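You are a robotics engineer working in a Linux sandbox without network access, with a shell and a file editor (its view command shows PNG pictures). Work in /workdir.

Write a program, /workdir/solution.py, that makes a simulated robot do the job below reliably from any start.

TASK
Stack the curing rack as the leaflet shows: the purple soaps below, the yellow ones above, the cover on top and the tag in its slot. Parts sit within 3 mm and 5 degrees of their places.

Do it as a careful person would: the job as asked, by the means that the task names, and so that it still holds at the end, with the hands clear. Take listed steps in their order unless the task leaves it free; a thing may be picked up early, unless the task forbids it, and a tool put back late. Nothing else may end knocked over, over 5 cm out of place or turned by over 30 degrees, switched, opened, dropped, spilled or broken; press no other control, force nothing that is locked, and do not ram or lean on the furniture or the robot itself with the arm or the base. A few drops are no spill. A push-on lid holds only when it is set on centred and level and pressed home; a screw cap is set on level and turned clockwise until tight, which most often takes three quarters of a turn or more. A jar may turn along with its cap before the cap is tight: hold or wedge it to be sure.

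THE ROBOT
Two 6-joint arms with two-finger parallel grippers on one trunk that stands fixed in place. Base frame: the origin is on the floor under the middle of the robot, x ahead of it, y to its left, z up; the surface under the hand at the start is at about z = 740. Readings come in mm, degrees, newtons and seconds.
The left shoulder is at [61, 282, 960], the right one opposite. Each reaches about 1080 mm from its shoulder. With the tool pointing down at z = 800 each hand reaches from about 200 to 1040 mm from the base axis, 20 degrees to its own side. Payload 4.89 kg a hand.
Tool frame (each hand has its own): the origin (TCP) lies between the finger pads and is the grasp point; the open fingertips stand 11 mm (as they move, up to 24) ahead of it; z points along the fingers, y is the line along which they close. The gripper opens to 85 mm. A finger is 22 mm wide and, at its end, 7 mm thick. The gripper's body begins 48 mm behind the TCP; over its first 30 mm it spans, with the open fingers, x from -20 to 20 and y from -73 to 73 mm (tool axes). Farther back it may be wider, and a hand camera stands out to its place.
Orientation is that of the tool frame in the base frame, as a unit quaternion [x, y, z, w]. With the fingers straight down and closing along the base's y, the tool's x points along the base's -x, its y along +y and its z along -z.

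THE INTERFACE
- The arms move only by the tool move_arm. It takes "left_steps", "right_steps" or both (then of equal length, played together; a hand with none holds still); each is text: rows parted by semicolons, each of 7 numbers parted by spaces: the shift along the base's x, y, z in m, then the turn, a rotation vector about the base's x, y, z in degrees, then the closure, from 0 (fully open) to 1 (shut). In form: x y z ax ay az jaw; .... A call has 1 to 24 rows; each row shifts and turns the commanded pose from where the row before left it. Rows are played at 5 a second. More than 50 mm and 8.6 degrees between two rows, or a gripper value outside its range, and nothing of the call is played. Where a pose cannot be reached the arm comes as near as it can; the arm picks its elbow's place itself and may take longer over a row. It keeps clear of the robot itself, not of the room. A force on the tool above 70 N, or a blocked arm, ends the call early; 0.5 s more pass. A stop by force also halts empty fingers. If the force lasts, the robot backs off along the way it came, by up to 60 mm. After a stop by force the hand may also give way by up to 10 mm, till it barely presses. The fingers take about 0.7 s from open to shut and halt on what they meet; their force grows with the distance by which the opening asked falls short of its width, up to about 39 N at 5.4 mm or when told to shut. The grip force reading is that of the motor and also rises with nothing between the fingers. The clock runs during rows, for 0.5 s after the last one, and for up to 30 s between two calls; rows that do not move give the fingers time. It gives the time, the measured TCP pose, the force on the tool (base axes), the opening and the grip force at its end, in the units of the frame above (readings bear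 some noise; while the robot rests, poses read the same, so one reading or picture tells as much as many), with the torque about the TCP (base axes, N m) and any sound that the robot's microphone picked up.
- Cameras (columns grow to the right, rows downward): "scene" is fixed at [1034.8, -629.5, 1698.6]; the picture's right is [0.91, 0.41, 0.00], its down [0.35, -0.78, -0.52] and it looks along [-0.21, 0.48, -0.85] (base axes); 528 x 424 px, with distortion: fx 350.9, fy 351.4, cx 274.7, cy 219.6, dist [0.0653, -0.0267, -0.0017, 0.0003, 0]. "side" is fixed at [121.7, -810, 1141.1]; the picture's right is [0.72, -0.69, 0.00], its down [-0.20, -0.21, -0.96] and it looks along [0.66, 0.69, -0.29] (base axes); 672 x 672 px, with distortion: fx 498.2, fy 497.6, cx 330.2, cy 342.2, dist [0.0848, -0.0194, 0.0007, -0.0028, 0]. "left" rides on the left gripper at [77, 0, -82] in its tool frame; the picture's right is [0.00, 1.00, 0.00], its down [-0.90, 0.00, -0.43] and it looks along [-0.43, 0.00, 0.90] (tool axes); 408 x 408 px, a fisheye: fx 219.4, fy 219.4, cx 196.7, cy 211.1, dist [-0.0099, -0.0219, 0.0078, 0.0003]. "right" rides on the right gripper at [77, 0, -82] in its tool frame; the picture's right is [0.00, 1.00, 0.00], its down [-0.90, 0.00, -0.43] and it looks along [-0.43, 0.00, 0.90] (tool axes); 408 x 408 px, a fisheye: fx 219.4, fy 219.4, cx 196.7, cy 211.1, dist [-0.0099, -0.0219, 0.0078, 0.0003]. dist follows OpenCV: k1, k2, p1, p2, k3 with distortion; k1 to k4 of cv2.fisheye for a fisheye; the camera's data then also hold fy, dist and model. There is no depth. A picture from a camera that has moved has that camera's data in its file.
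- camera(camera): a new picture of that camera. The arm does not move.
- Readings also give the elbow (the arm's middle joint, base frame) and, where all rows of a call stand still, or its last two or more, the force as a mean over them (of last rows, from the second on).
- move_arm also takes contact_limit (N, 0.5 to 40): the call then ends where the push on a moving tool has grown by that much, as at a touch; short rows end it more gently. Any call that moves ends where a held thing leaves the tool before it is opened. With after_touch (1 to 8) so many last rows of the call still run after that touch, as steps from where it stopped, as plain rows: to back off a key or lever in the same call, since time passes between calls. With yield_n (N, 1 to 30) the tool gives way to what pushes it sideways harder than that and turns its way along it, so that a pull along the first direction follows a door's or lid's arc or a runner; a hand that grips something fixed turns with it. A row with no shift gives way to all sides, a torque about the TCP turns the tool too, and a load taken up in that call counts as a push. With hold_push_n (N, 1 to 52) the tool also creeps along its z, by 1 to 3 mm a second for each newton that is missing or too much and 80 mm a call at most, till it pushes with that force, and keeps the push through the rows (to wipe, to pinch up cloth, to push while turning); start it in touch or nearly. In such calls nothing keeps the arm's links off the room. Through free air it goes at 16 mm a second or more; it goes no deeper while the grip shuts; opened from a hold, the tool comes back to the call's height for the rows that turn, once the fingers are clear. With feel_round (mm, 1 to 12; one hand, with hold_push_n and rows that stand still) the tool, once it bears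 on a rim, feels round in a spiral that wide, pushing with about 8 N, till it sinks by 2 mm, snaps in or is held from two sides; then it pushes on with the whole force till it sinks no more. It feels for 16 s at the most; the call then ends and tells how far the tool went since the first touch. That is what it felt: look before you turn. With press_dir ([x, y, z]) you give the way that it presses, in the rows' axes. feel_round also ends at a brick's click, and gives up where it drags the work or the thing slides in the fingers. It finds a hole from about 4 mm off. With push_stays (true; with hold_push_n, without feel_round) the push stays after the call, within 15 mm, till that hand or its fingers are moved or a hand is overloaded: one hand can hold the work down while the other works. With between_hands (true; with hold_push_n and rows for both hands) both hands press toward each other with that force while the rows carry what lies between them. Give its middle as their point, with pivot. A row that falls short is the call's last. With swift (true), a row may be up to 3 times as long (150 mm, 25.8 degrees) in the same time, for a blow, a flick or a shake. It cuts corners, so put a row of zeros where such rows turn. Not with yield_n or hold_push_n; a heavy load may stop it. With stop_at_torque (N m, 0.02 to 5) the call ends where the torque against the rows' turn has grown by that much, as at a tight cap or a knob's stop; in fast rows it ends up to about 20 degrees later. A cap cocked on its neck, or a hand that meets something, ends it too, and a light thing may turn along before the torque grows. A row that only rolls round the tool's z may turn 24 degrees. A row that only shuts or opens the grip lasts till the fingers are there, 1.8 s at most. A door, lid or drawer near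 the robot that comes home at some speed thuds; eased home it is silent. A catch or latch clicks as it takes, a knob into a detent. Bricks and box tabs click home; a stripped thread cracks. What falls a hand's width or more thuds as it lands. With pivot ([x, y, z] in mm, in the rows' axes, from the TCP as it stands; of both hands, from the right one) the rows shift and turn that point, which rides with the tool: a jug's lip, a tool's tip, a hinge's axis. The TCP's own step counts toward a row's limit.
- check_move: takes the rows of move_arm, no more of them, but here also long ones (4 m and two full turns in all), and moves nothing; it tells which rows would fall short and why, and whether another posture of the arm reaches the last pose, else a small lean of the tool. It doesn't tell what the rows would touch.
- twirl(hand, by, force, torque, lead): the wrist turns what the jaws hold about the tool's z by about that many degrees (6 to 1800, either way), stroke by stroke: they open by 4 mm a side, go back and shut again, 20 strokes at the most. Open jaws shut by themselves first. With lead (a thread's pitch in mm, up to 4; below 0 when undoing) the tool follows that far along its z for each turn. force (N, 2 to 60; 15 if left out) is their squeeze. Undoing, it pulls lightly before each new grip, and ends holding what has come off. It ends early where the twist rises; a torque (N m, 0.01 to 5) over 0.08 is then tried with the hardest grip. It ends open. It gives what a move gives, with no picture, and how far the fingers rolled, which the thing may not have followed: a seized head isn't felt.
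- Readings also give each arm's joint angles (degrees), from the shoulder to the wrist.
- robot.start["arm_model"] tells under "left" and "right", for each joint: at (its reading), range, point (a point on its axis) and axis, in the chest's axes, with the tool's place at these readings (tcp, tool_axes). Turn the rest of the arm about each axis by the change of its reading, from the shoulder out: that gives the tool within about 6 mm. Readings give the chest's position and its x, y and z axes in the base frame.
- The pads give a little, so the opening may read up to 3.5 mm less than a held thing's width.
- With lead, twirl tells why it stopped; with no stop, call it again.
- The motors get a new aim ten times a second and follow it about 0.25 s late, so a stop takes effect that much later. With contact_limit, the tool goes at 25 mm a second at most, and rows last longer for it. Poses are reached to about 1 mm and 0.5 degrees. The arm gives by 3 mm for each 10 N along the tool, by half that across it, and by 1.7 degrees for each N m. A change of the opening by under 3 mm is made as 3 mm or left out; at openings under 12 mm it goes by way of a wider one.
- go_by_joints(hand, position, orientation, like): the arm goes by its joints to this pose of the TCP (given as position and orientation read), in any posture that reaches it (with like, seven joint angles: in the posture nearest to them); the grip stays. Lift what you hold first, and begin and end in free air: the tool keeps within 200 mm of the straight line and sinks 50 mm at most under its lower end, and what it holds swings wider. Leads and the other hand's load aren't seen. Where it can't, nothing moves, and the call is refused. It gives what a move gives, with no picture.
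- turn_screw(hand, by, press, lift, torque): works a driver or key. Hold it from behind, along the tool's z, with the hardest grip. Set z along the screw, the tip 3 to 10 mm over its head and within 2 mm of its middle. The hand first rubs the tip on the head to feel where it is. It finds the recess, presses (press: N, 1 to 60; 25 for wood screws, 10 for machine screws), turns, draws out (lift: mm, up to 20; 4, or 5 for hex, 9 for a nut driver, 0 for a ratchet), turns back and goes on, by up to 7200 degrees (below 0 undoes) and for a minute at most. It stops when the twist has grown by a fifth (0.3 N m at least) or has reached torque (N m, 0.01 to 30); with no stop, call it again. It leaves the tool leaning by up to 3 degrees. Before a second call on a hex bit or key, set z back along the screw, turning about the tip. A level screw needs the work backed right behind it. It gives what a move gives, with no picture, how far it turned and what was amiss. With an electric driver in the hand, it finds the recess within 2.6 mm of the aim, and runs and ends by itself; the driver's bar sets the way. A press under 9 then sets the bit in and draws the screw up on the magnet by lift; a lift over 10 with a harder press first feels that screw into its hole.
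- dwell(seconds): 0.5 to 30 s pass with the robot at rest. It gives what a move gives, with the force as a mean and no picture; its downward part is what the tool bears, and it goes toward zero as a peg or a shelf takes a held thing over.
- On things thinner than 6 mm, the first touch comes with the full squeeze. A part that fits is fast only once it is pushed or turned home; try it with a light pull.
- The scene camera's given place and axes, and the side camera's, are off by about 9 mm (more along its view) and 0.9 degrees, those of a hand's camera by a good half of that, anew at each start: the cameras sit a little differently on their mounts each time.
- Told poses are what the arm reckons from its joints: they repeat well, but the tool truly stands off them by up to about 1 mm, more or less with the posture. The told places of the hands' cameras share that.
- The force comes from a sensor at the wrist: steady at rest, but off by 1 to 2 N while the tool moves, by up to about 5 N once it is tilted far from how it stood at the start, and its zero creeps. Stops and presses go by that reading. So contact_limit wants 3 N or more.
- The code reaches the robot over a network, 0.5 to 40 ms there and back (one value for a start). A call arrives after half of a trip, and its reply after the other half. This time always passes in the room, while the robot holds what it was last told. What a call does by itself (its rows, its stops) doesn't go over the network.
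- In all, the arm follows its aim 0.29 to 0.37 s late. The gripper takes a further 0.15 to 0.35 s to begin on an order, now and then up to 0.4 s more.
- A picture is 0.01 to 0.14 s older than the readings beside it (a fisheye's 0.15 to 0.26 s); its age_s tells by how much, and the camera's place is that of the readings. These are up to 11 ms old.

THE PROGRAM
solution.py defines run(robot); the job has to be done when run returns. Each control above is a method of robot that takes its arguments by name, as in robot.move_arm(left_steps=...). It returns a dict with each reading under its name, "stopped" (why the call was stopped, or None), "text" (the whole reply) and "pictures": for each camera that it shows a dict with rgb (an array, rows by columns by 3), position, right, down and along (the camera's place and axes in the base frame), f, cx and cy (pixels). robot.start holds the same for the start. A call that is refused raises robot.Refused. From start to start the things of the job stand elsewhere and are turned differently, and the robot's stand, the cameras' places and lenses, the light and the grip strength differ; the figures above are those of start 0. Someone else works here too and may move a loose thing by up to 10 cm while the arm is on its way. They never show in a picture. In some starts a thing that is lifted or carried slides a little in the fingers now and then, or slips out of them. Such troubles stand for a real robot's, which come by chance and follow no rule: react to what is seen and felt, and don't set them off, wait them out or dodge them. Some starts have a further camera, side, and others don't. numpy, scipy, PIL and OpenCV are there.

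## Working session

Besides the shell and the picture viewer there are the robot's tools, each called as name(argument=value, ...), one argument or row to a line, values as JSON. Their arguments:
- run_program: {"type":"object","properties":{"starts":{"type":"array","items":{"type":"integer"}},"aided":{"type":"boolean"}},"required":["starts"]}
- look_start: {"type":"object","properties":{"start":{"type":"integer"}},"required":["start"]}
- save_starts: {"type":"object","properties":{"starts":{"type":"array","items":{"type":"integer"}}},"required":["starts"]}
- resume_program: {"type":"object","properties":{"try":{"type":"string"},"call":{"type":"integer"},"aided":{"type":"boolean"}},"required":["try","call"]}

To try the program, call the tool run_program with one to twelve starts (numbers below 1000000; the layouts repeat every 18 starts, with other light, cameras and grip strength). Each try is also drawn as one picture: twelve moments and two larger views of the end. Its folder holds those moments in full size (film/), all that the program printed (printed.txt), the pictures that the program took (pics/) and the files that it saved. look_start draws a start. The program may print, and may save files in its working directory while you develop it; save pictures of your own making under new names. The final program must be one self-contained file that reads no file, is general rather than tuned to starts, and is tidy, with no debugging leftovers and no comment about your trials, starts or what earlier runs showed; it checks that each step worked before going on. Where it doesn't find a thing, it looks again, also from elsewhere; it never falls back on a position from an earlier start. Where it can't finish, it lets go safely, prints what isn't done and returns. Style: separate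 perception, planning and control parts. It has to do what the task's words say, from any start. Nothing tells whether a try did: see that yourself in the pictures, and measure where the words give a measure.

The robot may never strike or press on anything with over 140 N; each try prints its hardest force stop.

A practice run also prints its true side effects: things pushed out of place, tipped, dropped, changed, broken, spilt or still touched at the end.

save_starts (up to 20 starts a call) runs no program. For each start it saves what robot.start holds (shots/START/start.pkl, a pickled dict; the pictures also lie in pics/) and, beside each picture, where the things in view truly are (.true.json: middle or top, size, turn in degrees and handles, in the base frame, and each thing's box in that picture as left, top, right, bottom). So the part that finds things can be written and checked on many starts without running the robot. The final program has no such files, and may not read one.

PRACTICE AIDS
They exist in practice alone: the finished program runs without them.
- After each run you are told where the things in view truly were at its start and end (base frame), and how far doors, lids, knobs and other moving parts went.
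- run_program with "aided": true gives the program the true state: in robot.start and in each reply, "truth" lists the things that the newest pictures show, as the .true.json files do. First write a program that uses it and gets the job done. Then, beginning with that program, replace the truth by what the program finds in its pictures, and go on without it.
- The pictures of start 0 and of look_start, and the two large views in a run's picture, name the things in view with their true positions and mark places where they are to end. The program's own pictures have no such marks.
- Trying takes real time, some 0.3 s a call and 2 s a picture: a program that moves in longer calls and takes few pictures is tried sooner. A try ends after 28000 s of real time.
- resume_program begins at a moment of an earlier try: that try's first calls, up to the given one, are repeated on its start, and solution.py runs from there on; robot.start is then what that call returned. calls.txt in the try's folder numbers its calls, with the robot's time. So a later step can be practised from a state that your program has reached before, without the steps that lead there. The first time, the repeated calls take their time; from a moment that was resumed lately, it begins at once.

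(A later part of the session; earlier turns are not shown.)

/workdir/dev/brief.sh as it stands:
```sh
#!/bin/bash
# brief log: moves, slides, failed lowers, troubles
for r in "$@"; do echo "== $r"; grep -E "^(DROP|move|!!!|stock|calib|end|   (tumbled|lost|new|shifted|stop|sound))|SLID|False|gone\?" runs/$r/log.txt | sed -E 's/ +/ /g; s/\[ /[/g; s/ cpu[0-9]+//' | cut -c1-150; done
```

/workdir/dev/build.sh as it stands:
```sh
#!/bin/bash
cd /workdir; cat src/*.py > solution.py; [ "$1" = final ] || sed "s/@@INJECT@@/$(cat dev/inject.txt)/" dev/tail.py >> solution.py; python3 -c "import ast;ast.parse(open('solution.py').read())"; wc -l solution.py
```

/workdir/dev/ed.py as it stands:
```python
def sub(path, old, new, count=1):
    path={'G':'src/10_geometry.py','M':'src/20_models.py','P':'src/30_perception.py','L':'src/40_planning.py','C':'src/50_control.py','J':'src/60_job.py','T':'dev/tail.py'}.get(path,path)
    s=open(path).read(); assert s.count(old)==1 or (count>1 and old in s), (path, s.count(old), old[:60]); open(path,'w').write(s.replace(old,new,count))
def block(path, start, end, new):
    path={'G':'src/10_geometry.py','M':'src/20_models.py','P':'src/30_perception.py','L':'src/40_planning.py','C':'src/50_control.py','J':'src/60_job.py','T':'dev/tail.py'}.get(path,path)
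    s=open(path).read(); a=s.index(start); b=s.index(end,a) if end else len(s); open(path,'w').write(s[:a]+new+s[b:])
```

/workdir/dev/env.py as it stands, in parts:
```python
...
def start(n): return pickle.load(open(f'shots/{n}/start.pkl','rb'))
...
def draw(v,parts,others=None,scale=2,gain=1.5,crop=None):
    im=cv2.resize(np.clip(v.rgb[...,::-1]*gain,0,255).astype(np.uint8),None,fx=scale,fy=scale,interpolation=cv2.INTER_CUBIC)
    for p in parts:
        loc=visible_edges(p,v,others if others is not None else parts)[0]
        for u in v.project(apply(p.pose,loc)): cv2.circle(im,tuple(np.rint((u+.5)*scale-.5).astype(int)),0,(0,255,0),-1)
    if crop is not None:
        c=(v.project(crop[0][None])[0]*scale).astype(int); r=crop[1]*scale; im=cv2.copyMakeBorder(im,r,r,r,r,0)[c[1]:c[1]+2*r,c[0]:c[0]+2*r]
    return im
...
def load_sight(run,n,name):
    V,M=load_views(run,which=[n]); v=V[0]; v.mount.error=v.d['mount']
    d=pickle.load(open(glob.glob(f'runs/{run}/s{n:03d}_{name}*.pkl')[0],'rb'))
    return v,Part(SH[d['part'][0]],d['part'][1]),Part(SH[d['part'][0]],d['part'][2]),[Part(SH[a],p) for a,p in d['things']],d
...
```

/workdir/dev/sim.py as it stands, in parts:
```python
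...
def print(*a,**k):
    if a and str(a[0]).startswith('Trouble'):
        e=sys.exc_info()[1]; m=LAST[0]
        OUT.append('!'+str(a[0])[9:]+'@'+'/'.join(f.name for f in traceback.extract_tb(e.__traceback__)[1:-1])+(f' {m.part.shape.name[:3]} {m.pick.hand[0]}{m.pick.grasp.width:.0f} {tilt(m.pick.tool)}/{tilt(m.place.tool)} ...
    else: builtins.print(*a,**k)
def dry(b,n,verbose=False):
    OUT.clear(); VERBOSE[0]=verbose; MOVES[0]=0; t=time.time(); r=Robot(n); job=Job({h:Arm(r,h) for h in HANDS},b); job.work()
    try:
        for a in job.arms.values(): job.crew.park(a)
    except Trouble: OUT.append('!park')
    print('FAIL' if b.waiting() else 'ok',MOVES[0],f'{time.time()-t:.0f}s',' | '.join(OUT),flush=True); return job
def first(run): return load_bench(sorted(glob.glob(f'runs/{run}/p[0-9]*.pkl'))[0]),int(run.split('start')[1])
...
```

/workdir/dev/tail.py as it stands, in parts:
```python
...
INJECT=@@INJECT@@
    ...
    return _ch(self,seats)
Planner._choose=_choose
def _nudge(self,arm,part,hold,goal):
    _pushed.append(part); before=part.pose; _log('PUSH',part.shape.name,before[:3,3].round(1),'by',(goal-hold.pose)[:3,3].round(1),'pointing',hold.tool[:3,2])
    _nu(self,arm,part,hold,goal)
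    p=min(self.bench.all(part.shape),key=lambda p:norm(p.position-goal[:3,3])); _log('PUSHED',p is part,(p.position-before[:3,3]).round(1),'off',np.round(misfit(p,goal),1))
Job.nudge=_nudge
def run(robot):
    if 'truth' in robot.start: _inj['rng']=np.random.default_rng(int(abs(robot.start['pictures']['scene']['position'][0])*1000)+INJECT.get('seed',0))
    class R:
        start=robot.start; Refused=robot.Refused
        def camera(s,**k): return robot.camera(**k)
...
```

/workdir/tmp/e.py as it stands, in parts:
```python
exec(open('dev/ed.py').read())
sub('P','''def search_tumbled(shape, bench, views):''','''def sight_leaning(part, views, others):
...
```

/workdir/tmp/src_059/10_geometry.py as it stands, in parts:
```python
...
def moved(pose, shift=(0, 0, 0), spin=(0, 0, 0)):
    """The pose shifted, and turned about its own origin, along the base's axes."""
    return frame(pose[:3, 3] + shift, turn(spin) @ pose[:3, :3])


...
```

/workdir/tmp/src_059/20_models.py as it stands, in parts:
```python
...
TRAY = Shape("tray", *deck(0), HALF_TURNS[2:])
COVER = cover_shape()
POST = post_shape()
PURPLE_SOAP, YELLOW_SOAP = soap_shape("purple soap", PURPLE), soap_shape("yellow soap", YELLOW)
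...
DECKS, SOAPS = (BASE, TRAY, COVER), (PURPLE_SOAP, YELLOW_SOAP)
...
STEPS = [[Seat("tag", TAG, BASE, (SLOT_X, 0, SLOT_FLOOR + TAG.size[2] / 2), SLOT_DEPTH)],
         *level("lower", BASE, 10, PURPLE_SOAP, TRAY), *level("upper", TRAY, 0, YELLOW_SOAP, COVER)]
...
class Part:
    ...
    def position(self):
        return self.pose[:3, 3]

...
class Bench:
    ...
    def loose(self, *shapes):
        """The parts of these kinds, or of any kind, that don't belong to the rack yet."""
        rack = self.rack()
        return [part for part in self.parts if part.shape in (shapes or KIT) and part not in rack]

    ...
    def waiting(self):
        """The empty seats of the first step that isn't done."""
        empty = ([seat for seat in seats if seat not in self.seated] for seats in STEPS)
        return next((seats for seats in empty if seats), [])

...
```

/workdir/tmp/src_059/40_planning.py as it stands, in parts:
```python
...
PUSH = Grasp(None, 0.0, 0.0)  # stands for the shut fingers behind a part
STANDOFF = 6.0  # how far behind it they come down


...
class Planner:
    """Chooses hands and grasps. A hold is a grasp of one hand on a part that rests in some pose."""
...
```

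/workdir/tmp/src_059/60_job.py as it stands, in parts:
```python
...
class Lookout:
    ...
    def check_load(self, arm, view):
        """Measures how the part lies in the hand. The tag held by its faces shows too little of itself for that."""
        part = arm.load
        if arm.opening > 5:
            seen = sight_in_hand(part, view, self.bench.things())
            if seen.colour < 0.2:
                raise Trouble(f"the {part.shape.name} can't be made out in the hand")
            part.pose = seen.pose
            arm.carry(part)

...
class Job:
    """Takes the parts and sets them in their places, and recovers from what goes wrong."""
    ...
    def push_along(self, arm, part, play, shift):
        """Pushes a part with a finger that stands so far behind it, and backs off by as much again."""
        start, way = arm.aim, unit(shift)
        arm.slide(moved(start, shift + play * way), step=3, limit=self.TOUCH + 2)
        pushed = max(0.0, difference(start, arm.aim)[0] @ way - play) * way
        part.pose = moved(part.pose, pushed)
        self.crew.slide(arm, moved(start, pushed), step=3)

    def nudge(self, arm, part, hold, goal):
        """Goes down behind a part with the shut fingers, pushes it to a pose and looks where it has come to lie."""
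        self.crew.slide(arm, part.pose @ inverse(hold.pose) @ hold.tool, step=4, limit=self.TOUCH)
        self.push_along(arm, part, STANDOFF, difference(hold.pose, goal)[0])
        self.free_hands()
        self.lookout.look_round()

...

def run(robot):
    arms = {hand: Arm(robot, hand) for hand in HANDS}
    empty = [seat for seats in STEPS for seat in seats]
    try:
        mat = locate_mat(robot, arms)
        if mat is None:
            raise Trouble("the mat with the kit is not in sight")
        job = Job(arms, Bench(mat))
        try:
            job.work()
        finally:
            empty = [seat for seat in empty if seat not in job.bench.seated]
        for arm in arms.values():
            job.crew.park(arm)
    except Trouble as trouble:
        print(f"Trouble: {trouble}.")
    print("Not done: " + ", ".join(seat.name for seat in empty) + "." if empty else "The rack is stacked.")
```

```bash
cd /workdir; for r in runs/059_*; do echo == $r; grep -E -A8 "^PUSH " $r/log.txt | grep -E "^(PUSH|stock|!!!|   (lost|new|shifted|stop|sound|tumbled))" | cut -c1-170; grep -E "^PUSHED" $r/log.txt | wc -l; done; dev/brief.sh 059_start441 | tail -22; dev/brief.sh 059_start421 | grep -B4 -A8 '!!!'
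```

```text
== runs/059_start419
PUSH purple soap [832.2 333.1 762. ] by [-47.2  28.2   0. ] pointing [ 0.  0. -1.]
stock [108] v26-39 lacking {} stands 9
   shifted purple soap [785. 361. 762.] [-4.4  1.2  0. ]
PUSHED True [-51.6  29.3   0. ] off [4.  0.2]
PUSH purple soap [805.3 244.8 761.9] by [ 11.2 -33.2   0. ] pointing [ 0.08 -0.25 -0.97]
stock [149] v42-53 lacking {} stands 9
PUSHED True [ 10.7 -34.2   0.1] off [0.4 1.2]
PUSH purple soap [707.1 300.9 762. ] by [ 16.7 -30.8   0. ] pointing [ 0.  0. -1.]
stock [193] v56-69 lacking {} stands 9
   shifted purple soap [724. 270. 762.] [ 1.8 -4.6 -0. ]
PUSHED True [ 18.4 -35.3  -0. ] off [4.6 1.7]
3
== runs/059_start420
PUSH purple soap [824.3 398.5 761.9] by [-14.5  31.9   0. ] pointing [ 0.  0. -1.]
stock [104] v26-39 lacking {} stands 9
   shifted purple soap [810. 430. 762.] [0.9 4.8 0.1]
PUSHED True [-13.6  36.6   0.1] off [5.3 0.6]
PUSH purple soap [737.8 316.1 762. ] by [22.6 26.7  0. ] pointing [ 0.  0. -1.]
stock [143] v42-53 lacking {} stands 9
   shifted purple soap [760. 343. 762.] [2.8 3.1 0. ]
PUSHED True [25.5 29.9  0. ] off [4.3 0.7]
PUSH yellow soap [ 837.8 -375.6  762. ] by [ -9.6 -54.1   0. ] pointing [ 0.  0. -1.]
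stock [187] v56-69 lacking {} stands 9
   shifted yellow soap [ 828. -430.  762.] [-0.8 -4.4 -0. ]
PUSHED True [-10.4 -58.6  -0. ] off [4.5 0.2]
3
== runs/059_start421
PUSH purple soap [743.5 438.6 760.8] by [  4.7 -34.7   0. ] pointing [-0.04  0.26 -0.97]
stock [101] v26-39 lacking {} stands 9
PUSHED True [  3.4 -32.3   1.2] off [3.4 1.2]
PUSH yellow soap [ 677.6 -327.   762. ] by [-3.9 54.9  0. ] pointing [ 0.  0. -1.]
stock [139] v42-53 lacking {} stands 9
   shifted yellow soap [ 674. -272.  762.] [-1.1  4.1 -0. ]
PUSHED True [-5. 59. -0.] off [4.  1.2]
PUSH yellow soap [ 729.7 -398.9  760.2] by [ 14.8 -31.7   0. ] pointing [ 0.  0. -1.]
stock [182] v56-69 lacking {} stands 9
   shifted yellow soap [ 744. -431.  760.] [-3.5 -1.9 -2.8]
PUSHED True [ 11.3 -33.6  -2.8] off [4.5 4.4]
3
== runs/059_start423
PUSH yellow soap [ 745.  -446.5  762. ] by [34.8 -3.5  0. ] pointing [ 0.  0. -1.]
stock [103] v26-39 lacking {} stands 9
   shifted yellow soap [ 780. -450.  762.] [ 4.9 -0.3 -0. ]
PUSHED True [39.7 -3.8 -0. ] off [4.8 0.1]
PUSH yellow soap [ 728.6 -358.7  762.1] by [54.9 -3.1  0. ] pointing [ 0.  0. -1.]
stock [141] v42-53 lacking {} stands 9
   shifted yellow soap [ 784. -362.  762.] [ 5.   0.9 -0.1]
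PUSHED True [59.9 -2.2 -0.1] off [4.5 1.3]
2
== runs/059_start424
PUSH purple soap [791.9 428.6 762. ] by [-51.7  18.8   0. ] pointing [ 0.  0. -1.]
stock [103] v26-39 lacking {} stands 9
   shifted purple soap [740. 447. 762.] [-4.5  2.   0. ]
PUSHED True [-56.2  20.8   0. ] off [5.1 0.6]
PUSH purple soap [652.  393.7 761.9] by [ 19.  -29.4   0. ] pointing [ 0.  0. -1.]
stock [142] v42-53 lacking {} stands 9
   shifted purple soap [671. 364. 762.] [ 3.  -4.1  0. ]
PUSHED True [ 22.  -33.5   0. ] off [4.9 0.1]
PUSH purple soap [794.7 254.3 762. ] by [-33.6  -9.9   0. ] pointing [ 0.  0. -1.]
stock [185] v56-69 lacking {} stands 9
   shifted purple soap [761. 244. 762.] [-4.7 -1.   0. ]
PUSHED True [-38.3 -10.9   0. ] off [4.6 0.5]
3
== runs/059_start441
PUSH yellow soap [ 744.7 -445.9  762.1] by [34.8 -3.4  0. ] pointing [ 0.  0. -1.]
stock [102] v26-39 lacking {} stands 9
   shifted yellow soap [ 780. -449.  762.] [ 4.5  0.3 -0.1]
PUSHED True [39.3 -3.2 -0.1] off [4.6 0.5]
PUSH yellow soap [ 728.5 -357.8  762.1] by [54.9 -3.2  0. ] pointing [ 0.  0. -1.]
stock [140] v42-53 lacking {} stands 9
   shifted yellow soap [ 783. -361.  762.] [ 3.9  1.4 -0.1]
PUSHED True [58.8 -1.8 -0.1] off [3.8 1.5]
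PUSH purple soap [822.8 405.2 761.4] by [ 11.4 -53.8   0. ] pointing [-0.05  0.25 -0.97]
stock [267] v74-87 lacking {} stands 9
   shifted purple soap [826. 390. 761.] [ 0.9 -7.8  0.6]
PUSHED True [  4.1 -22.9   0.6] off [32.1 11.5]
3
move [389] t926 post [712. -176. 795.] lower post 2 right 20.0 [0.25 -0.07 -0.97] [0.25 0.07 -0.97]
move [410] t970 post [714. 123. 795.] lower post 1 left 20.0 [0.25 0.07 -0.97] [0.25 -0.07 -0.97]
move [441] t1026 tray [943. 267. 749.] tray left 25.5 [-0. 0. -1.] [0. -0. -1.]
move [466] t1075 yellow soap [800. -267. 778.] yellow soap 1 right 26.0 [0. 0. -1.] [0. -0. -1.]
move [489] t1120 yellow soap [800. -207. 778.] yellow soap 2 right 80.0 [-0.01 0.26 -0.97] [0. 0.26 -0.97]
move [510] t1160 yellow soap [784. -449. 762.] yellow soap 4 right 80.0 [0.06 0.7 -0.71] [0. 0.71 -0.71]
move [533] t1215 yellow soap [787. -360. 762.] None right 80.0 [-0. 0. -1.] [-0. 0. -1.]
 gone? v147 cover [957. -374. 744.] n191 l0.43
move [549] t1248 yellow soap [810. -271. 762.] yellow soap 3 right 80.0 [-0. 0.82 -0.57] [0. 0.57 -0.82]
move [571] t1302 post [714. 178. 795.] upper post 3 left 20.0 [-0. -0. -1.] [0. 0. -1.]
move [593] t1348 post [712. -231. 795.] upper post 4 right 20.0 [-0. 0. -1.] [0. 0. -1.]
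move [613] t1386 post [711. -286. 795.] upper post 2 right 20.0 [0.26 0. -0.97] [0.25 0.07 -0.97]
move [634] t1419 post [715. 232. 795.] upper post 1 left 20.0 [0.26 0. -0.97] [0.25 -0.07 -0.97]
move [665] t1467 cover [957. -374. 744.] cover right 79.0 [0.26 -0.04 -0.96] [0.26 -0. -0.97]
!!! [679] Trouble: the cover can't be made out in the hand.
stock [723] v182-193 lacking {} stands 9
 shifted cover [957. -374. 746.] [-2.1 0.7 3.2]
move [728] t1602 cover [955. -373. 749.] cover right 18.0 [0.14 0.48 -0.87] [0. 0.5 -0.87]
move [734] t1616 cover [954. -373. 748.] cover right 18.0 [0.1 0.52 -0.85] [0. 0.5 -0.87]
 gone? v204 tag [777. -26. 785.] n324 l0.36
!!! [763] The rack is stacked.
end 763 1675
move [413] t899 tray [858. 331. 749.] tray left 25.5 [-0. 0. -1.] [0. 0. -1.]
move [439] t957 yellow soap [741. -432. 757.] yellow soap 4 right 80.0 [0.3 -0.56 -0.77] [-0. 0.71 -0.71]
move [463] t1008 yellow soap [673. -269. 761.] yellow soap 2 right 80.0 [-0.08 0.69 -0.72] [0. 0.71 -0.71]
 v136 hand yellow soap: e0.82 c0.75 n100 SLID [-0.4 0. 2.55] [-0. -0.06 0. ]
!!! [479] Trouble: the yellow soap can't be made out in the hand.
 v138 hand yellow soap: e0.99 c0.74 n101 SLID [0.76 0. -2.3 ] [0. 0.04 -0. ]
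stock [520] v139-150 lacking {} stands 9
move [520] t1121 yellow soap [585. -314. 761.] yellow soap 2 right 80.0 [0.78 0.43 -0.45] [-0. 0.57 -0.82]
move [525] t1137 yellow soap [586. -313. 761.] yellow soap 2 right 80.0 [0.8 0.43 -0.4 ] [-0. 0.57 -0.82]
move [546] t1186 yellow soap [673. -269. 762.] yellow soap 3 right 80.0 [-0.07 0.82 -0.57] [-0. 0.57 -0.82]
move [568] t1243 yellow soap [701. -185. 762.] None right 58.0 [0. 0. -1.] [-0. -0. -1.]
move [584] t1284 yellow soap [722. -174. 762.] None right 80.0 [-0.61 0.35 -0.71] [0. 0.71 -0.71]
move [601] t1325 yellow soap [722. -174. 778.] yellow soap 1 right 26.0 [0.26 -0. -0.97] [0.26 -0. -0.97]
--
move [664] t1451 post [629. 295. 795.] upper post 4 left 20.0 [-0. -0. -1.] [0. -0. -1.]
move [685] t1487 post [630. -225. 795.] upper post 3 right 20.0 [0. -0. -1.] [0. -0. -1.]
move [714] t1546 cover [857. -259. 749.] cover right 18.0 [0. 0.26 -0.97] [-0. 0.26 -0.97]
 gone? v203 tag [694. 35. 785.] n324 l0.32
!!! [748] The rack is stacked.
end 748 1615
```

```bash
cd /workdir && cat dev/ends.py; python3 dev/ends.py 059_start423 059_start441 059_start419 059_start420 059_start421 059_start424
```

```text
# montage of the last hand-camera picture(s) of tries
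import sys,glob,cv2,numpy as np,os
ims=[]
for run in sys.argv[1:]:
    fs=sorted(glob.glob(f'runs/{run}/pics/*.png'),key=lambda f:int(os.path.basename(f).split('_')[0]))
    im=cv2.imread(fs[-1]); im=np.clip(im[0:230,30:370].astype(float)*1.5,0,255).astype(np.uint8)
    im=cv2.resize(im,None,fx=1.5,fy=1.5,interpolation=cv2.INTER_CUBIC); cv2.putText(im,run,(5,20),0,0.6,(0,255,255),2); ims.append(im)
while len(ims)%3: ims.append(ims[0]*0)
cv2.imwrite('tmp/a.png',np.vstack([np.hstack(ims[i:i+3]) for i in range(0,len(ims),3)]))
```

View /workdir/tmp/a.png

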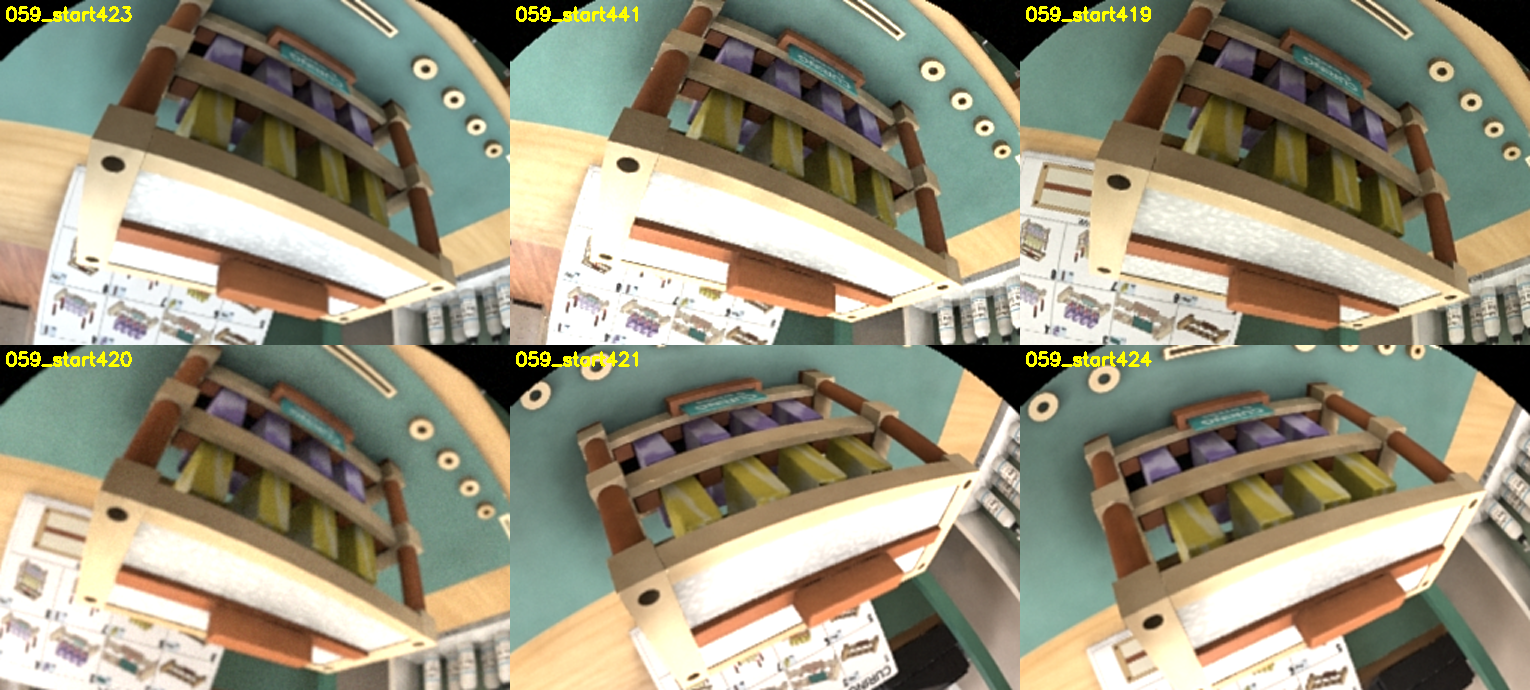

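```bash
cd /workdir && grep -n -B8 -A14 "^PUSH purple" runs/059_start441/log.txt | cut -c1-190; sed -n '220,232p' runs/059_start441/calls.txt | cut -c1-420; echo; grep -B12 -A6 "679\]" runs/059_start441/log.txt | cut -c1-170; grep -B10 -A6 "\[479\]" runs/059_start421/log.txt | cut -c1-170; grep -l "made out" runs/0[3-5]*/log.txt runs/0[3-5]*/printed.txt | cut -d/ -f2 | sort -u | tr '\n' ' '
```

```text
89-     v69 hand purple soap: e0.62 c0.74 n155 
90-     v69 base: e0.77 c0.85 n657 [-0.02 -0.17  0.06] [-0.    0.   -0.15]
91-     v70 hand purple soap: e0.59 c0.88 n111 
92-   lower [0. 0. 0.] True at [0.21 0.21 1.61] [-4.3  0.9 -1.7] w 80.0
93-     v71 purple soap: e0.82 c0.92 n181 [ 0.56 -0.88  0.1 ] [-0.12 -0.01  0.02]
94-move [224] t549 purple soap [822. 405. 761.] None left 0.0 [-0.05  0.25 -0.97] [-0.05  0.25 -0.97] cpu21
95-     v72 purple soap: e0.80 c0.86 n178 [0.8  1.12 0.  ] [ 0.   -0.02  0.21]
96-     v73 purple soap: e0.77 c0.86 n179 [ 0.33 -0.52 -0.02] [-0.   -0.01  0.3 ]
97:PUSH purple soap [822.8 405.2 761.4] by [ 11.4 -53.8   0. ] pointing [-0.05  0.25 -0.97]
98-   hand left [814.6 441.9 778.2] [-0.06  0.25 -0.97] [-0.21  0.94  0.26] 0.0 None
99-   hand right [ 481.8 -430.8 1030.1] [-0. -0. -1.] [ 0.34  0.94 -0.  ] 84.8 None
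100-review v74 [] tg e0.59 c0.12 n451 1.5/0.8 | p4 e0.74 c0.74 n1186 1.5/0.9 | p2 e0.81 c0.88 n958 1.5/0.7
101-stock [267] v74-87 lacking {} stands 9
102-   shifted purple soap [826. 390. 761.] [ 0.9 -7.8  0.6]
103-PUSHED True [  4.1 -22.9   0.6] off [32.1 11.5]
104-move [267] t632 purple soap [827. 382. 762.] None left 80.0 [ 0.56  0.12 -0.82] [-0.    0.82 -0.57] cpu5
105-     v88 purple soap: e0.74 c0.95 n171 [ 0.08  0.46 -0.08] [ 0.01 -0.04  0.18]
106-     v89 purple soap: e0.70 c0.96 n169 [-0.31  0.18 -0.1 ] [-0.02  0.01  0.12]
107-     v90 purple soap: e0.95 c0.88 n155 [-1.76  0.26  1.29] [ 0.02  0.29 -0.  ]
108-     v90 purple soap: e0.97 c0.89 n155 [-1.63  0.31  1.17] [0.01 0.37 0.01]
109-     v90 purple soap: e0.95 c0.89 n156 [-1.37  0.41  0.89] [0.36 0.36 0.39]
110-     v90 hand purple soap: e0.69 c0.89 n156 
111-move [284] t679 purple soap [808. 254. 778.] purple soap 3 left 26.0 [ 0.26  0.   -0.97] [ 0.26 -0.   -0.97] cpu1
220 561.2 s move_arm
221 564.3 s move_arm
222 566.1 s move_arm
223 568.8 s move_arm
224 568.8 s camera
225 594.9 s move_arm
226 598.1 s move_arm
227 598.1 s camera
228 601.0 s move_arm
229 602.9 s move_arm
230 602.9 s camera
231 607.0 s move_arm
232 609.4 s move_arm

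   lower [0. 0. 0.] True at [ 0.04 -0.07 -0.41] [ 0.  -0.3  1.8] w 20.0
     v174 post: e0.92 c0.96 n124 [ 0.3   0.37 -0.72] [-0.53 -0.33 -0.  ]
review v175 [] y1 e0.91 c0.81 n362 1.6/0.5 | y2 e0.85 c0.82 n349 0.6/0.9 | y4 e0.83 c0.80 n377 0.6/0.5 | y3 e0.91 c0.87 n354 1.0/0.7 | u3 e0.86 c0.97 n283 0.9/0.5 | u4 e0
move [665] t1467 cover [ 957. -374.  744.] cover right 79.0 [ 0.26 -0.04 -0.96] [ 0.26 -0.   -0.97] cpu0
     v177 tray: e0.77 c0.82 n432 [ 0.03 -0.13  0.02] [-0.    0.    0.14]
     v178 cover: e0.68 c0.96 n825 [ 0.12 -0.96 -0.01] [0.01 0.01 0.11]
     v178 cover: e0.71 c0.95 n830 [-0.06  0.02  0.52] [0.16 0.57 0.14]
     v179 cover: e0.65 c0.97 n781 [ 0.14 -0.21 -0.01] [0.01 0.01 0.04]
     v179 cover: e0.65 c0.97 n782 [-0.02 -0.3  -0.02] [0.31 0.28 0.08]
     v180 cover: e0.33 c0.16 n633 [ 5.8  -0.08 -0.81] [ 0.02 -0.12  0.07]
     v180 cover: e0.32 c0.14 n652 [ 5.13 -0.   -1.19] [ 0.01 -1.08  0.07]
     v180 hand cover: e0.15 c-0.03 n566 
!!! [679] Trouble: the cover can't be made out in the hand.
   hand left [ 476.8  358.  1029.4] [ 0.01 -0.   -1.  ] [-0.17  0.99 -0.  ] 28.5 None
   hand right [ 836.7  -27.6 1020.4] [ 0.27  0.   -0.96] [0.01 1.   0.01] 80.0 cover
     v181 cover: e0.34 c0.16 n633 [ 5.76 -0.01 -0.76] [ 0.01 -0.15  0.07]
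     v181 cover: e0.31 c0.16 n655 [ 5.46  0.05 -0.84] [-0.01 -0.62  0.08]
     v181 hand cover: e0.13 c-0.02 n565 
review v182 [] y1 e0.87 c0.79 n752 1.1/0.8 | y2 e0.85 c0.81 n1097 0.7/0.6 | y4 e0.86 c0.75 n1001 1.6/0.8 | y3 e0.81 c0.82 n900 1.2/1.0 | u3 e0.82 c0.90 n850 0.9/0.3 | u4 
     v133 yellow soap: e0.92 c0.83 n180 [-0.1   0.84 -0.12] [0.63 0.03 0.39]
move [463] t1008 yellow soap [ 673. -269.  761.] yellow soap 2 right 80.0 [-0.08  0.69 -0.72] [ 0.    0.71 -0.71] cpu3
     v134 yellow soap: e0.99 c0.73 n134 [0.19 0.55 0.07] [ 0.01 -0.01  0.11]
     v135 yellow soap: e0.98 c0.71 n134 [0.07 0.06 0.1 ] [ 0.01 -0.01 -0.06]
     v136 yellow soap: e0.82 c0.75 n100 [-0.4   0.06  2.55] [-0.02 -0.06 -0.03]
     v136 yellow soap: e0.80 c0.76 n101 [-0.06  0.12  1.77] [-0.01 -2.2  -0.04]
     v136 yellow soap: e0.84 c0.74 n101 [-0.57  0.23  2.63] [-0.75 -0.13 -0.93]
     v136 hand yellow soap: e0.82 c0.75 n100 SLID [-0.4   0.    2.55] [-0.   -0.06  0.  ]
     v136 tray: e0.78 c0.95 n585 [-0.17 -0.28  0.04] [ 0.   -0.    0.06]
     v137 hand yellow soap: e1.00 c0.16 n38 
!!! [479] Trouble: the yellow soap can't be made out in the hand.
   hand left [ 481.9  431.2 1030.3] [ 0.  0. -1.] [-0.34  0.94  0.  ] 33.9 None
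   hand right [755.4  44.7 926.3] [ 0.    0.71 -0.71] [-1.    0.01  0.01] 80.5 yellow soap
     v138 yellow soap: e0.99 c0.74 n101 [ 0.76  0.26 -2.3 ] [ 0.06  0.04 -0.11]
     v138 yellow soap: e0.99 c0.73 n100 [ 0.69  0.26 -2.06] [ 0.05  0.98 -0.11]
     v138 yellow soap: e0.99 c0.74 n100 [ 0.71  0.26 -2.24] [-0.14  0.09 -0.44]
     v138 hand yellow soap: e0.99 c0.74 n101 SLID [ 0.76  0.   -2.3 ] [ 0.    0.04 -0.  ]
059_start421 059_start441 
```

```bash
cd /workdir && cat > dev/t81.py <<'EOF'
exec(open('dev/env.py').read())
ims=[]
for run,ns in (('059_start441',(179,180,181)),('059_start421',(136,137,138))):
    row=[]
    for n in ns:
        name='hand' if glob.glob(f'runs/{run}/s{n:03d}_hand.pkl') else ''
        v,a,b,others,d=load_sight(run,n,name)
        row.append(draw(v,[a],others+[a],scale=1.5,gain=1.3))
    ims.append(np.hstack(row))
cv2.imwrite('tmp/a.png',np.vstack(ims))
EOF
python3 dev/t81.py; sed -n '/^def colour_shown/,/^class Volume/p' src/30_perception.py; sed -n '/^def mat_pixels/,/^class Mount/p' src/30_perception.py
```

```text
def colour_shown(part, views, others):
    """How much of its colour the views show at the part's visible marks: those on it and those beside it."""
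    shape, shown = part.shape, ([], [])
    alone, scene = Scene([part]), Scene([part] + [other for other in others if other is not part])
    for view in views:
        for marks, values in zip((shape.inside, shape.beside), shown):
            points = apply(part.pose, marks)
            points = points[view.covers(points)]
            depth, colour, _ = scene.cast(view.eye, points)
            expected = colour == shape.key
            if marks is shape.inside:
                expected &= depth > alone.cast(view.eye, points)[0] - 0.1
            else:
                expected = ~expected
            values.extend(sample(view.colours[shape.key], view.project(points[expected])))
    return shown


def likeness(part, views, others):
    """How much more of its colour the views show on a part than beside it."""
    on, beside = colour_shown(part, views, others)
    return np.mean(on or [0]) - np.mean(beside or [0])


def gone(part, views, others):
    """Whether views that ought to show a part well show something else there."""
    on, beside = colour_shown(part, views, others)
    return len(on) >= 80 and np.mean(on) - np.mean(beside or [0]) < (0.05 if part.shape is TAG else 0.25)


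class Volume:
def mat_pixels(red, blue, bright):
    """A mask of the pixels that show the mat: the greenest of the large areas, if its hue is about the mat's."""
    lit = (bright > 45) & (np.abs(red - MAT_HUE[0]) < 0.3) & (np.abs(blue - MAT_HUE[1]) < 0.3)
    if lit.sum() < 4000:
        return np.zeros_like(lit)
    hue = np.sort(red[lit])[2000]
    for width in (0.06, 0.06, 0.06, 0.1):
        mat = lit & (np.abs(red - hue) < width)
        hue = np.median(red[mat])
    return mat & (hue < MAT_HUE[0] + 0.22)


def colour_maps(rgb, casts, wide):
    """How much each pixel looks like each of the kit's colours.

    The mat gives the white balance; `casts` gathers what it has given in this camera's pictures.
    A wide view of the room shows other green things too, so its colours are taken as they come.
    """
    smooth = cv2.GaussianBlur(rgb, (0, 0), 0.6)
    logs = np.log(smooth + 4)
    red, blue, bright = logs[..., 0] - logs[..., 1], logs[..., 2] - logs[..., 1], smooth.max(2)
    mat, level = mat_pixels(red, blue, bright), 110.0
    if mat.sum() > 2000:
        casts.append((np.median(red[mat]) - MAT_HUE[0], np.median(blue[mat]) - MAT_HUE[1]))
        level = np.median(bright[mat])
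    if casts and not wide:
        red, blue = (hue - cast for hue, cast in zip((red, blue), np.median(casts, 0)))
    lit, warm = ramp(bright, 0.15 * level, 0.3 * level), ramp(red, -0.12, -0.04)
    maps = np.empty((GREEN + 1,) + red.shape, np.float32)
    maps[RED] = lit * ramp(red + 0.3 * blue, 0.16, 0.26) * ramp(-blue, -0.1, 0.0)
    teal = lit * ramp(-red, 0.29, 0.39) * ramp(blue, -0.35, -0.2)
    maps[TEAL] = cv2.morphologyEx(teal, cv2.MORPH_CLOSE, np.ones((9, 9)))
    maps[PURPLE] = lit * warm * ramp(blue, -0.02, 0.1) * ramp(bright, 0.35 * level, 0.55 * level)
    maps[YELLOW] = lit * warm * ramp(-blue - 2.2 * red, 0.12, 0.35) * ramp(-blue, 0.18, 0.3)
    maps[GREEN] = lit * (1 - warm) * ramp(blue, -0.35, -0.25) * (1 - maps[TEAL])
    return maps


class Mount:
```

View /workdir/tmp/a.png

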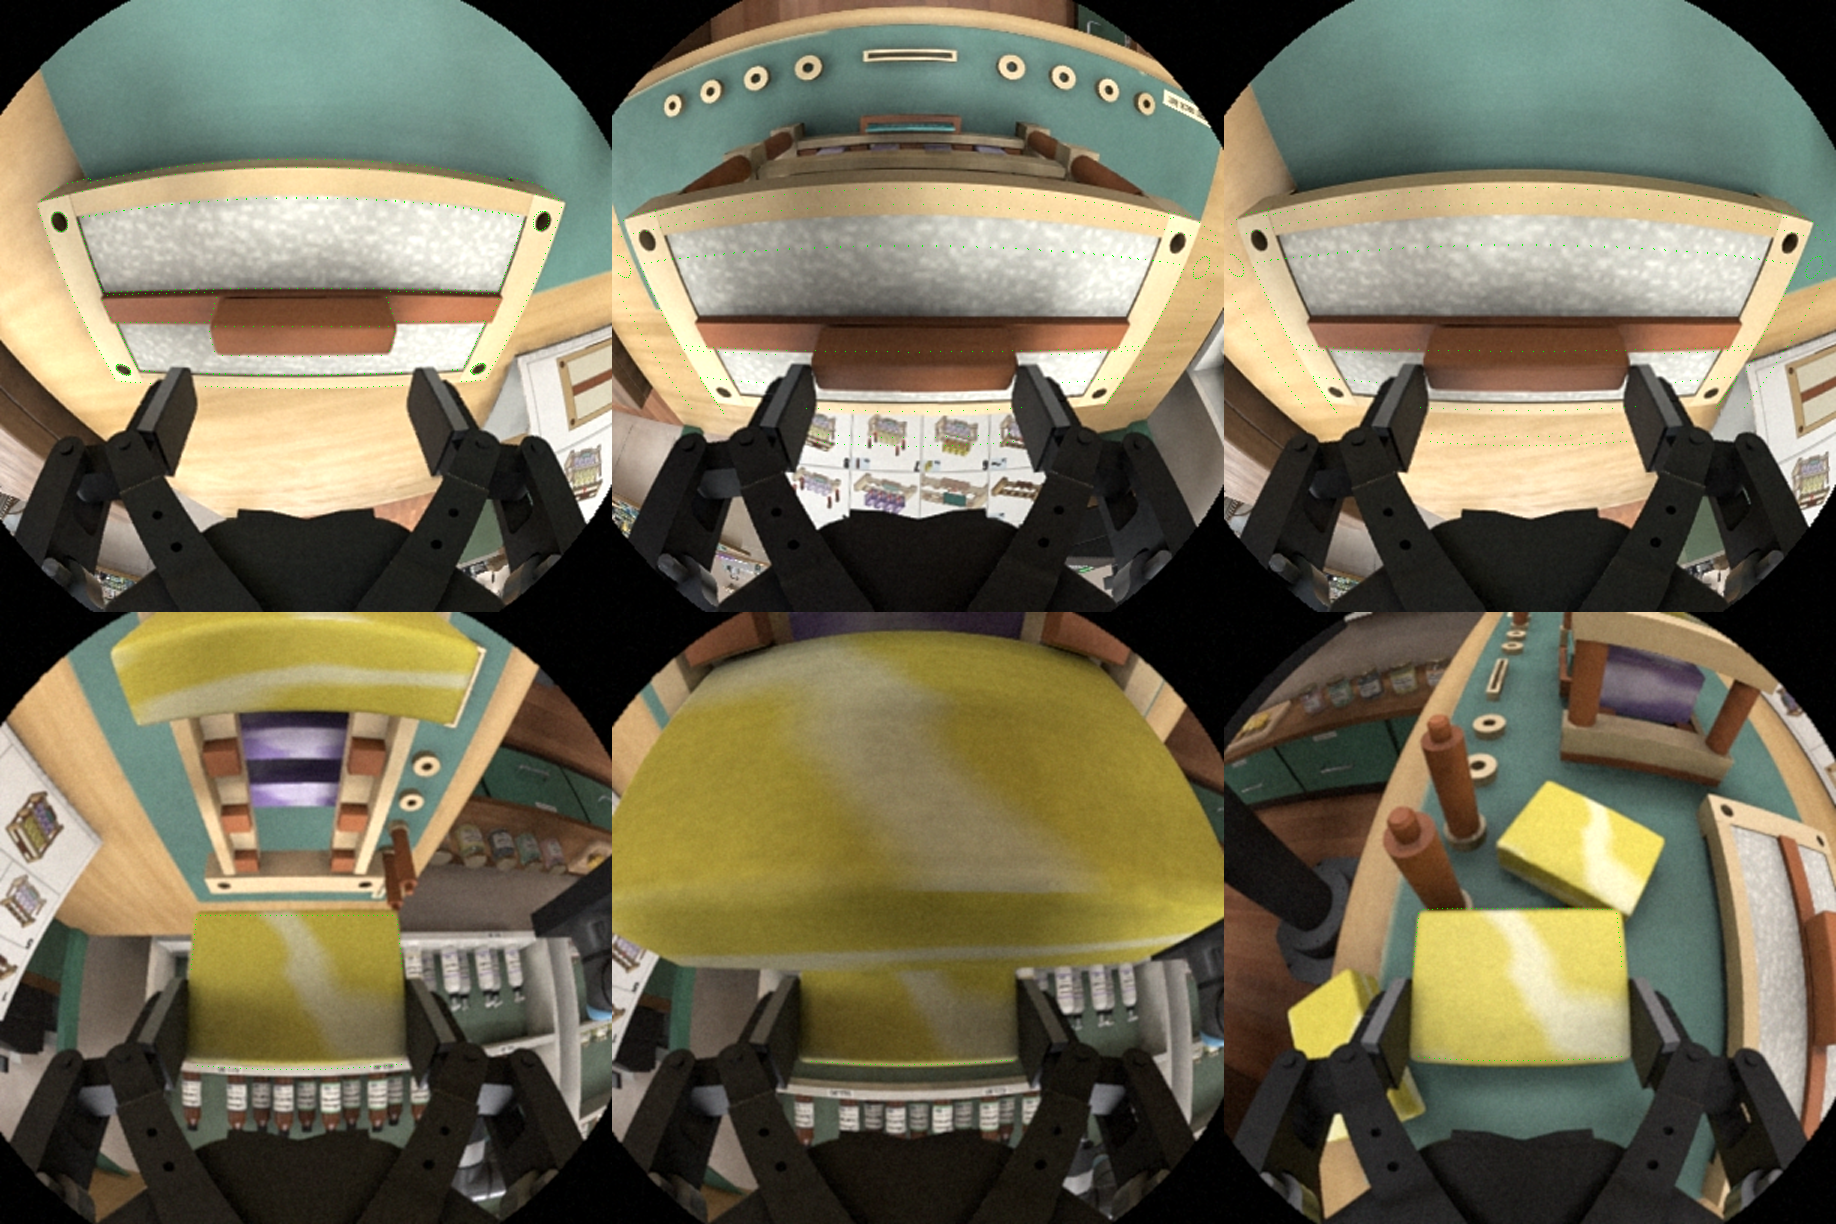

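```bash
cd /workdir && python3 - <<'EOF'
exec(open('dev/ed.py').read())
sub('L','STANDOFF = 6.0  # how far behind it they come down\n','STANDOFF = 9.0  # how far behind it their tips come down; higher up they are thicker and leave half of that\n')
sub('J','self.push_along(arm, part, STANDOFF, ','self.push_along(arm, part, STANDOFF / 2, ')
sub('J','            if seen.colour < 0.2:\n','            if seen.colour < 0.2 and seen.edges < 0.7:\n')
EOF
grep -h " hand .*: e" runs/0[3-5]*/log.txt | sed -E 's/.*hand (.*): e([-0-9.]+) c([-0-9.]+).*/\1|\2|\3/' | awk -F'|' '$3<0.3' | sort | uniq -c
cat > dev/t82.py <<'EOF'
# jittered dry runs that stop once the purple soaps are in
exec(open('dev/sim.py').read().split("if __name__")[0])
a,z=map(int,sys.argv[1].split(':')); STEPS[2:]=[]
for k in range(a,z):
    for run in sys.argv[2:]:
        b,n=first(run); d=np.random.default_rng(100+k+1000*n)
        for p in b.loose(*SOAPS,TRAY,COVER): p.pose=moved(p.pose,d.normal(size=3)*(.8,.8,.2),d.normal()*.6*Z)
        b.mat.pose=moved(b.mat.pose,d.normal(size=3)*(2.5,2.5,.3),d.normal()*.3*Z)
        builtins.print(run,n%18,k,end=' '); dry(b,n)
EOF
export OMP_NUM_THREADS=1 OPENBLAS_NUM_THREADS=1
(timeout 560 python3 dev/t82.py 0:14 037_start207 > tmp/k0.txt 2>&1 & timeout 560 python3 dev/t82.py 0:14 047_start225 > tmp/k1.txt 2>&1; wait); cat tmp/k0.txt tmp/k1.txt | cut -c1-200
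```

```text
      1 cover|0.13|-0.02
      1 cover|0.15|-0.03
      1 yellow soap|1.00|0.16
037_start207 9 0 ok 7 20s 
037_start207 9 1 ok 9 29s 
037_start207 9 2 ok 9 32s b1
037_start207 9 3 ok 9 30s 
037_start207 9 4 ok 8 28s 
037_start207 9 5 ok 9 29s 
037_start207 9 6 ok 8 22s 
037_start207 9 7 ok 9 42s PUSH[753. 412.][-7. 55.][-0.03  0.26 -0.97]
037_start207 9 8 ok 9 31s 
037_start207 9 9 ok 7 19s 
037_start207 9 10 ok 7 20s 
037_start207 9 11 ok 7 24s 
037_start207 9 12 ok 7 20s 
037_start207 9 13 ok 7 19s 
047_start225 9 0 ok 9 42s PUSH[821. 405.][ 12. -54.][-0.06  0.25 -0.97]
047_start225 9 1 ok 7 27s 
047_start225 9 2 ok 9 42s PUSH[754. 412.][-7. 55.][-0.03  0.26 -0.97]
047_start225 9 3 ok 7 20s 
047_start225 9 4 ok 9 42s PUSH[822. 404.][ 12. -54.][-0.06  0.25 -0.97]
047_start225 9 5 ok 7 19s 
047_start225 9 6 ok 8 24s 
047_start225 9 7 ok 7 28s 
047_start225 9 8 ok 7 20s 
047_start225 9 9 ok 9 42s PUSH[754. 411.][-6. 55.][-0.03  0.26 -0.97]
047_start225 9 10 ok 8 31s 
047_start225 9 11 ok 9 43s PUSH[821. 407.][ 12. -54.][-0.06  0.25 -0.97]
047_start225 9 12 ok 7 20s 
047_start225 9 13 ok 7 19s 
```

```bash
cd /workdir && python3 - <<'EOF'
exec(open('dev/ed.py').read())
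sub('T','''Planner._choose=_choose
''','''Planner._choose=_choose
if INJECT.get('stuck'):
    _pi=Planner.picks; _fr=Planner._free; _stp=Job.step
    Planner.picks=lambda s,p: {} if not _pushed and p.shape is PURPLE_SOAP and p.position[1]>395 else _pi(s,p)
    Planner._free=lambda s,parts: _fr(s,[p for p in parts if _pushed or (p.position[0]>790)==_inj['far']])
    def _step(self):
        if self.bench.waiting()[0].shape is POST: raise RuntimeError('purple soaps done')
        _stp(self)
    Job.step=_step
''')
sub('T','''def run(robot):
''','''def run(robot):
    _inj['far']=bool(int(abs(robot.start['pictures']['scene']['position'][0])*10)%2)
''')
EOF
echo "{'*':[0],'stuck':1}" > dev/inject.txt && dev/build.sh
```

```text
2610 solution.py
```

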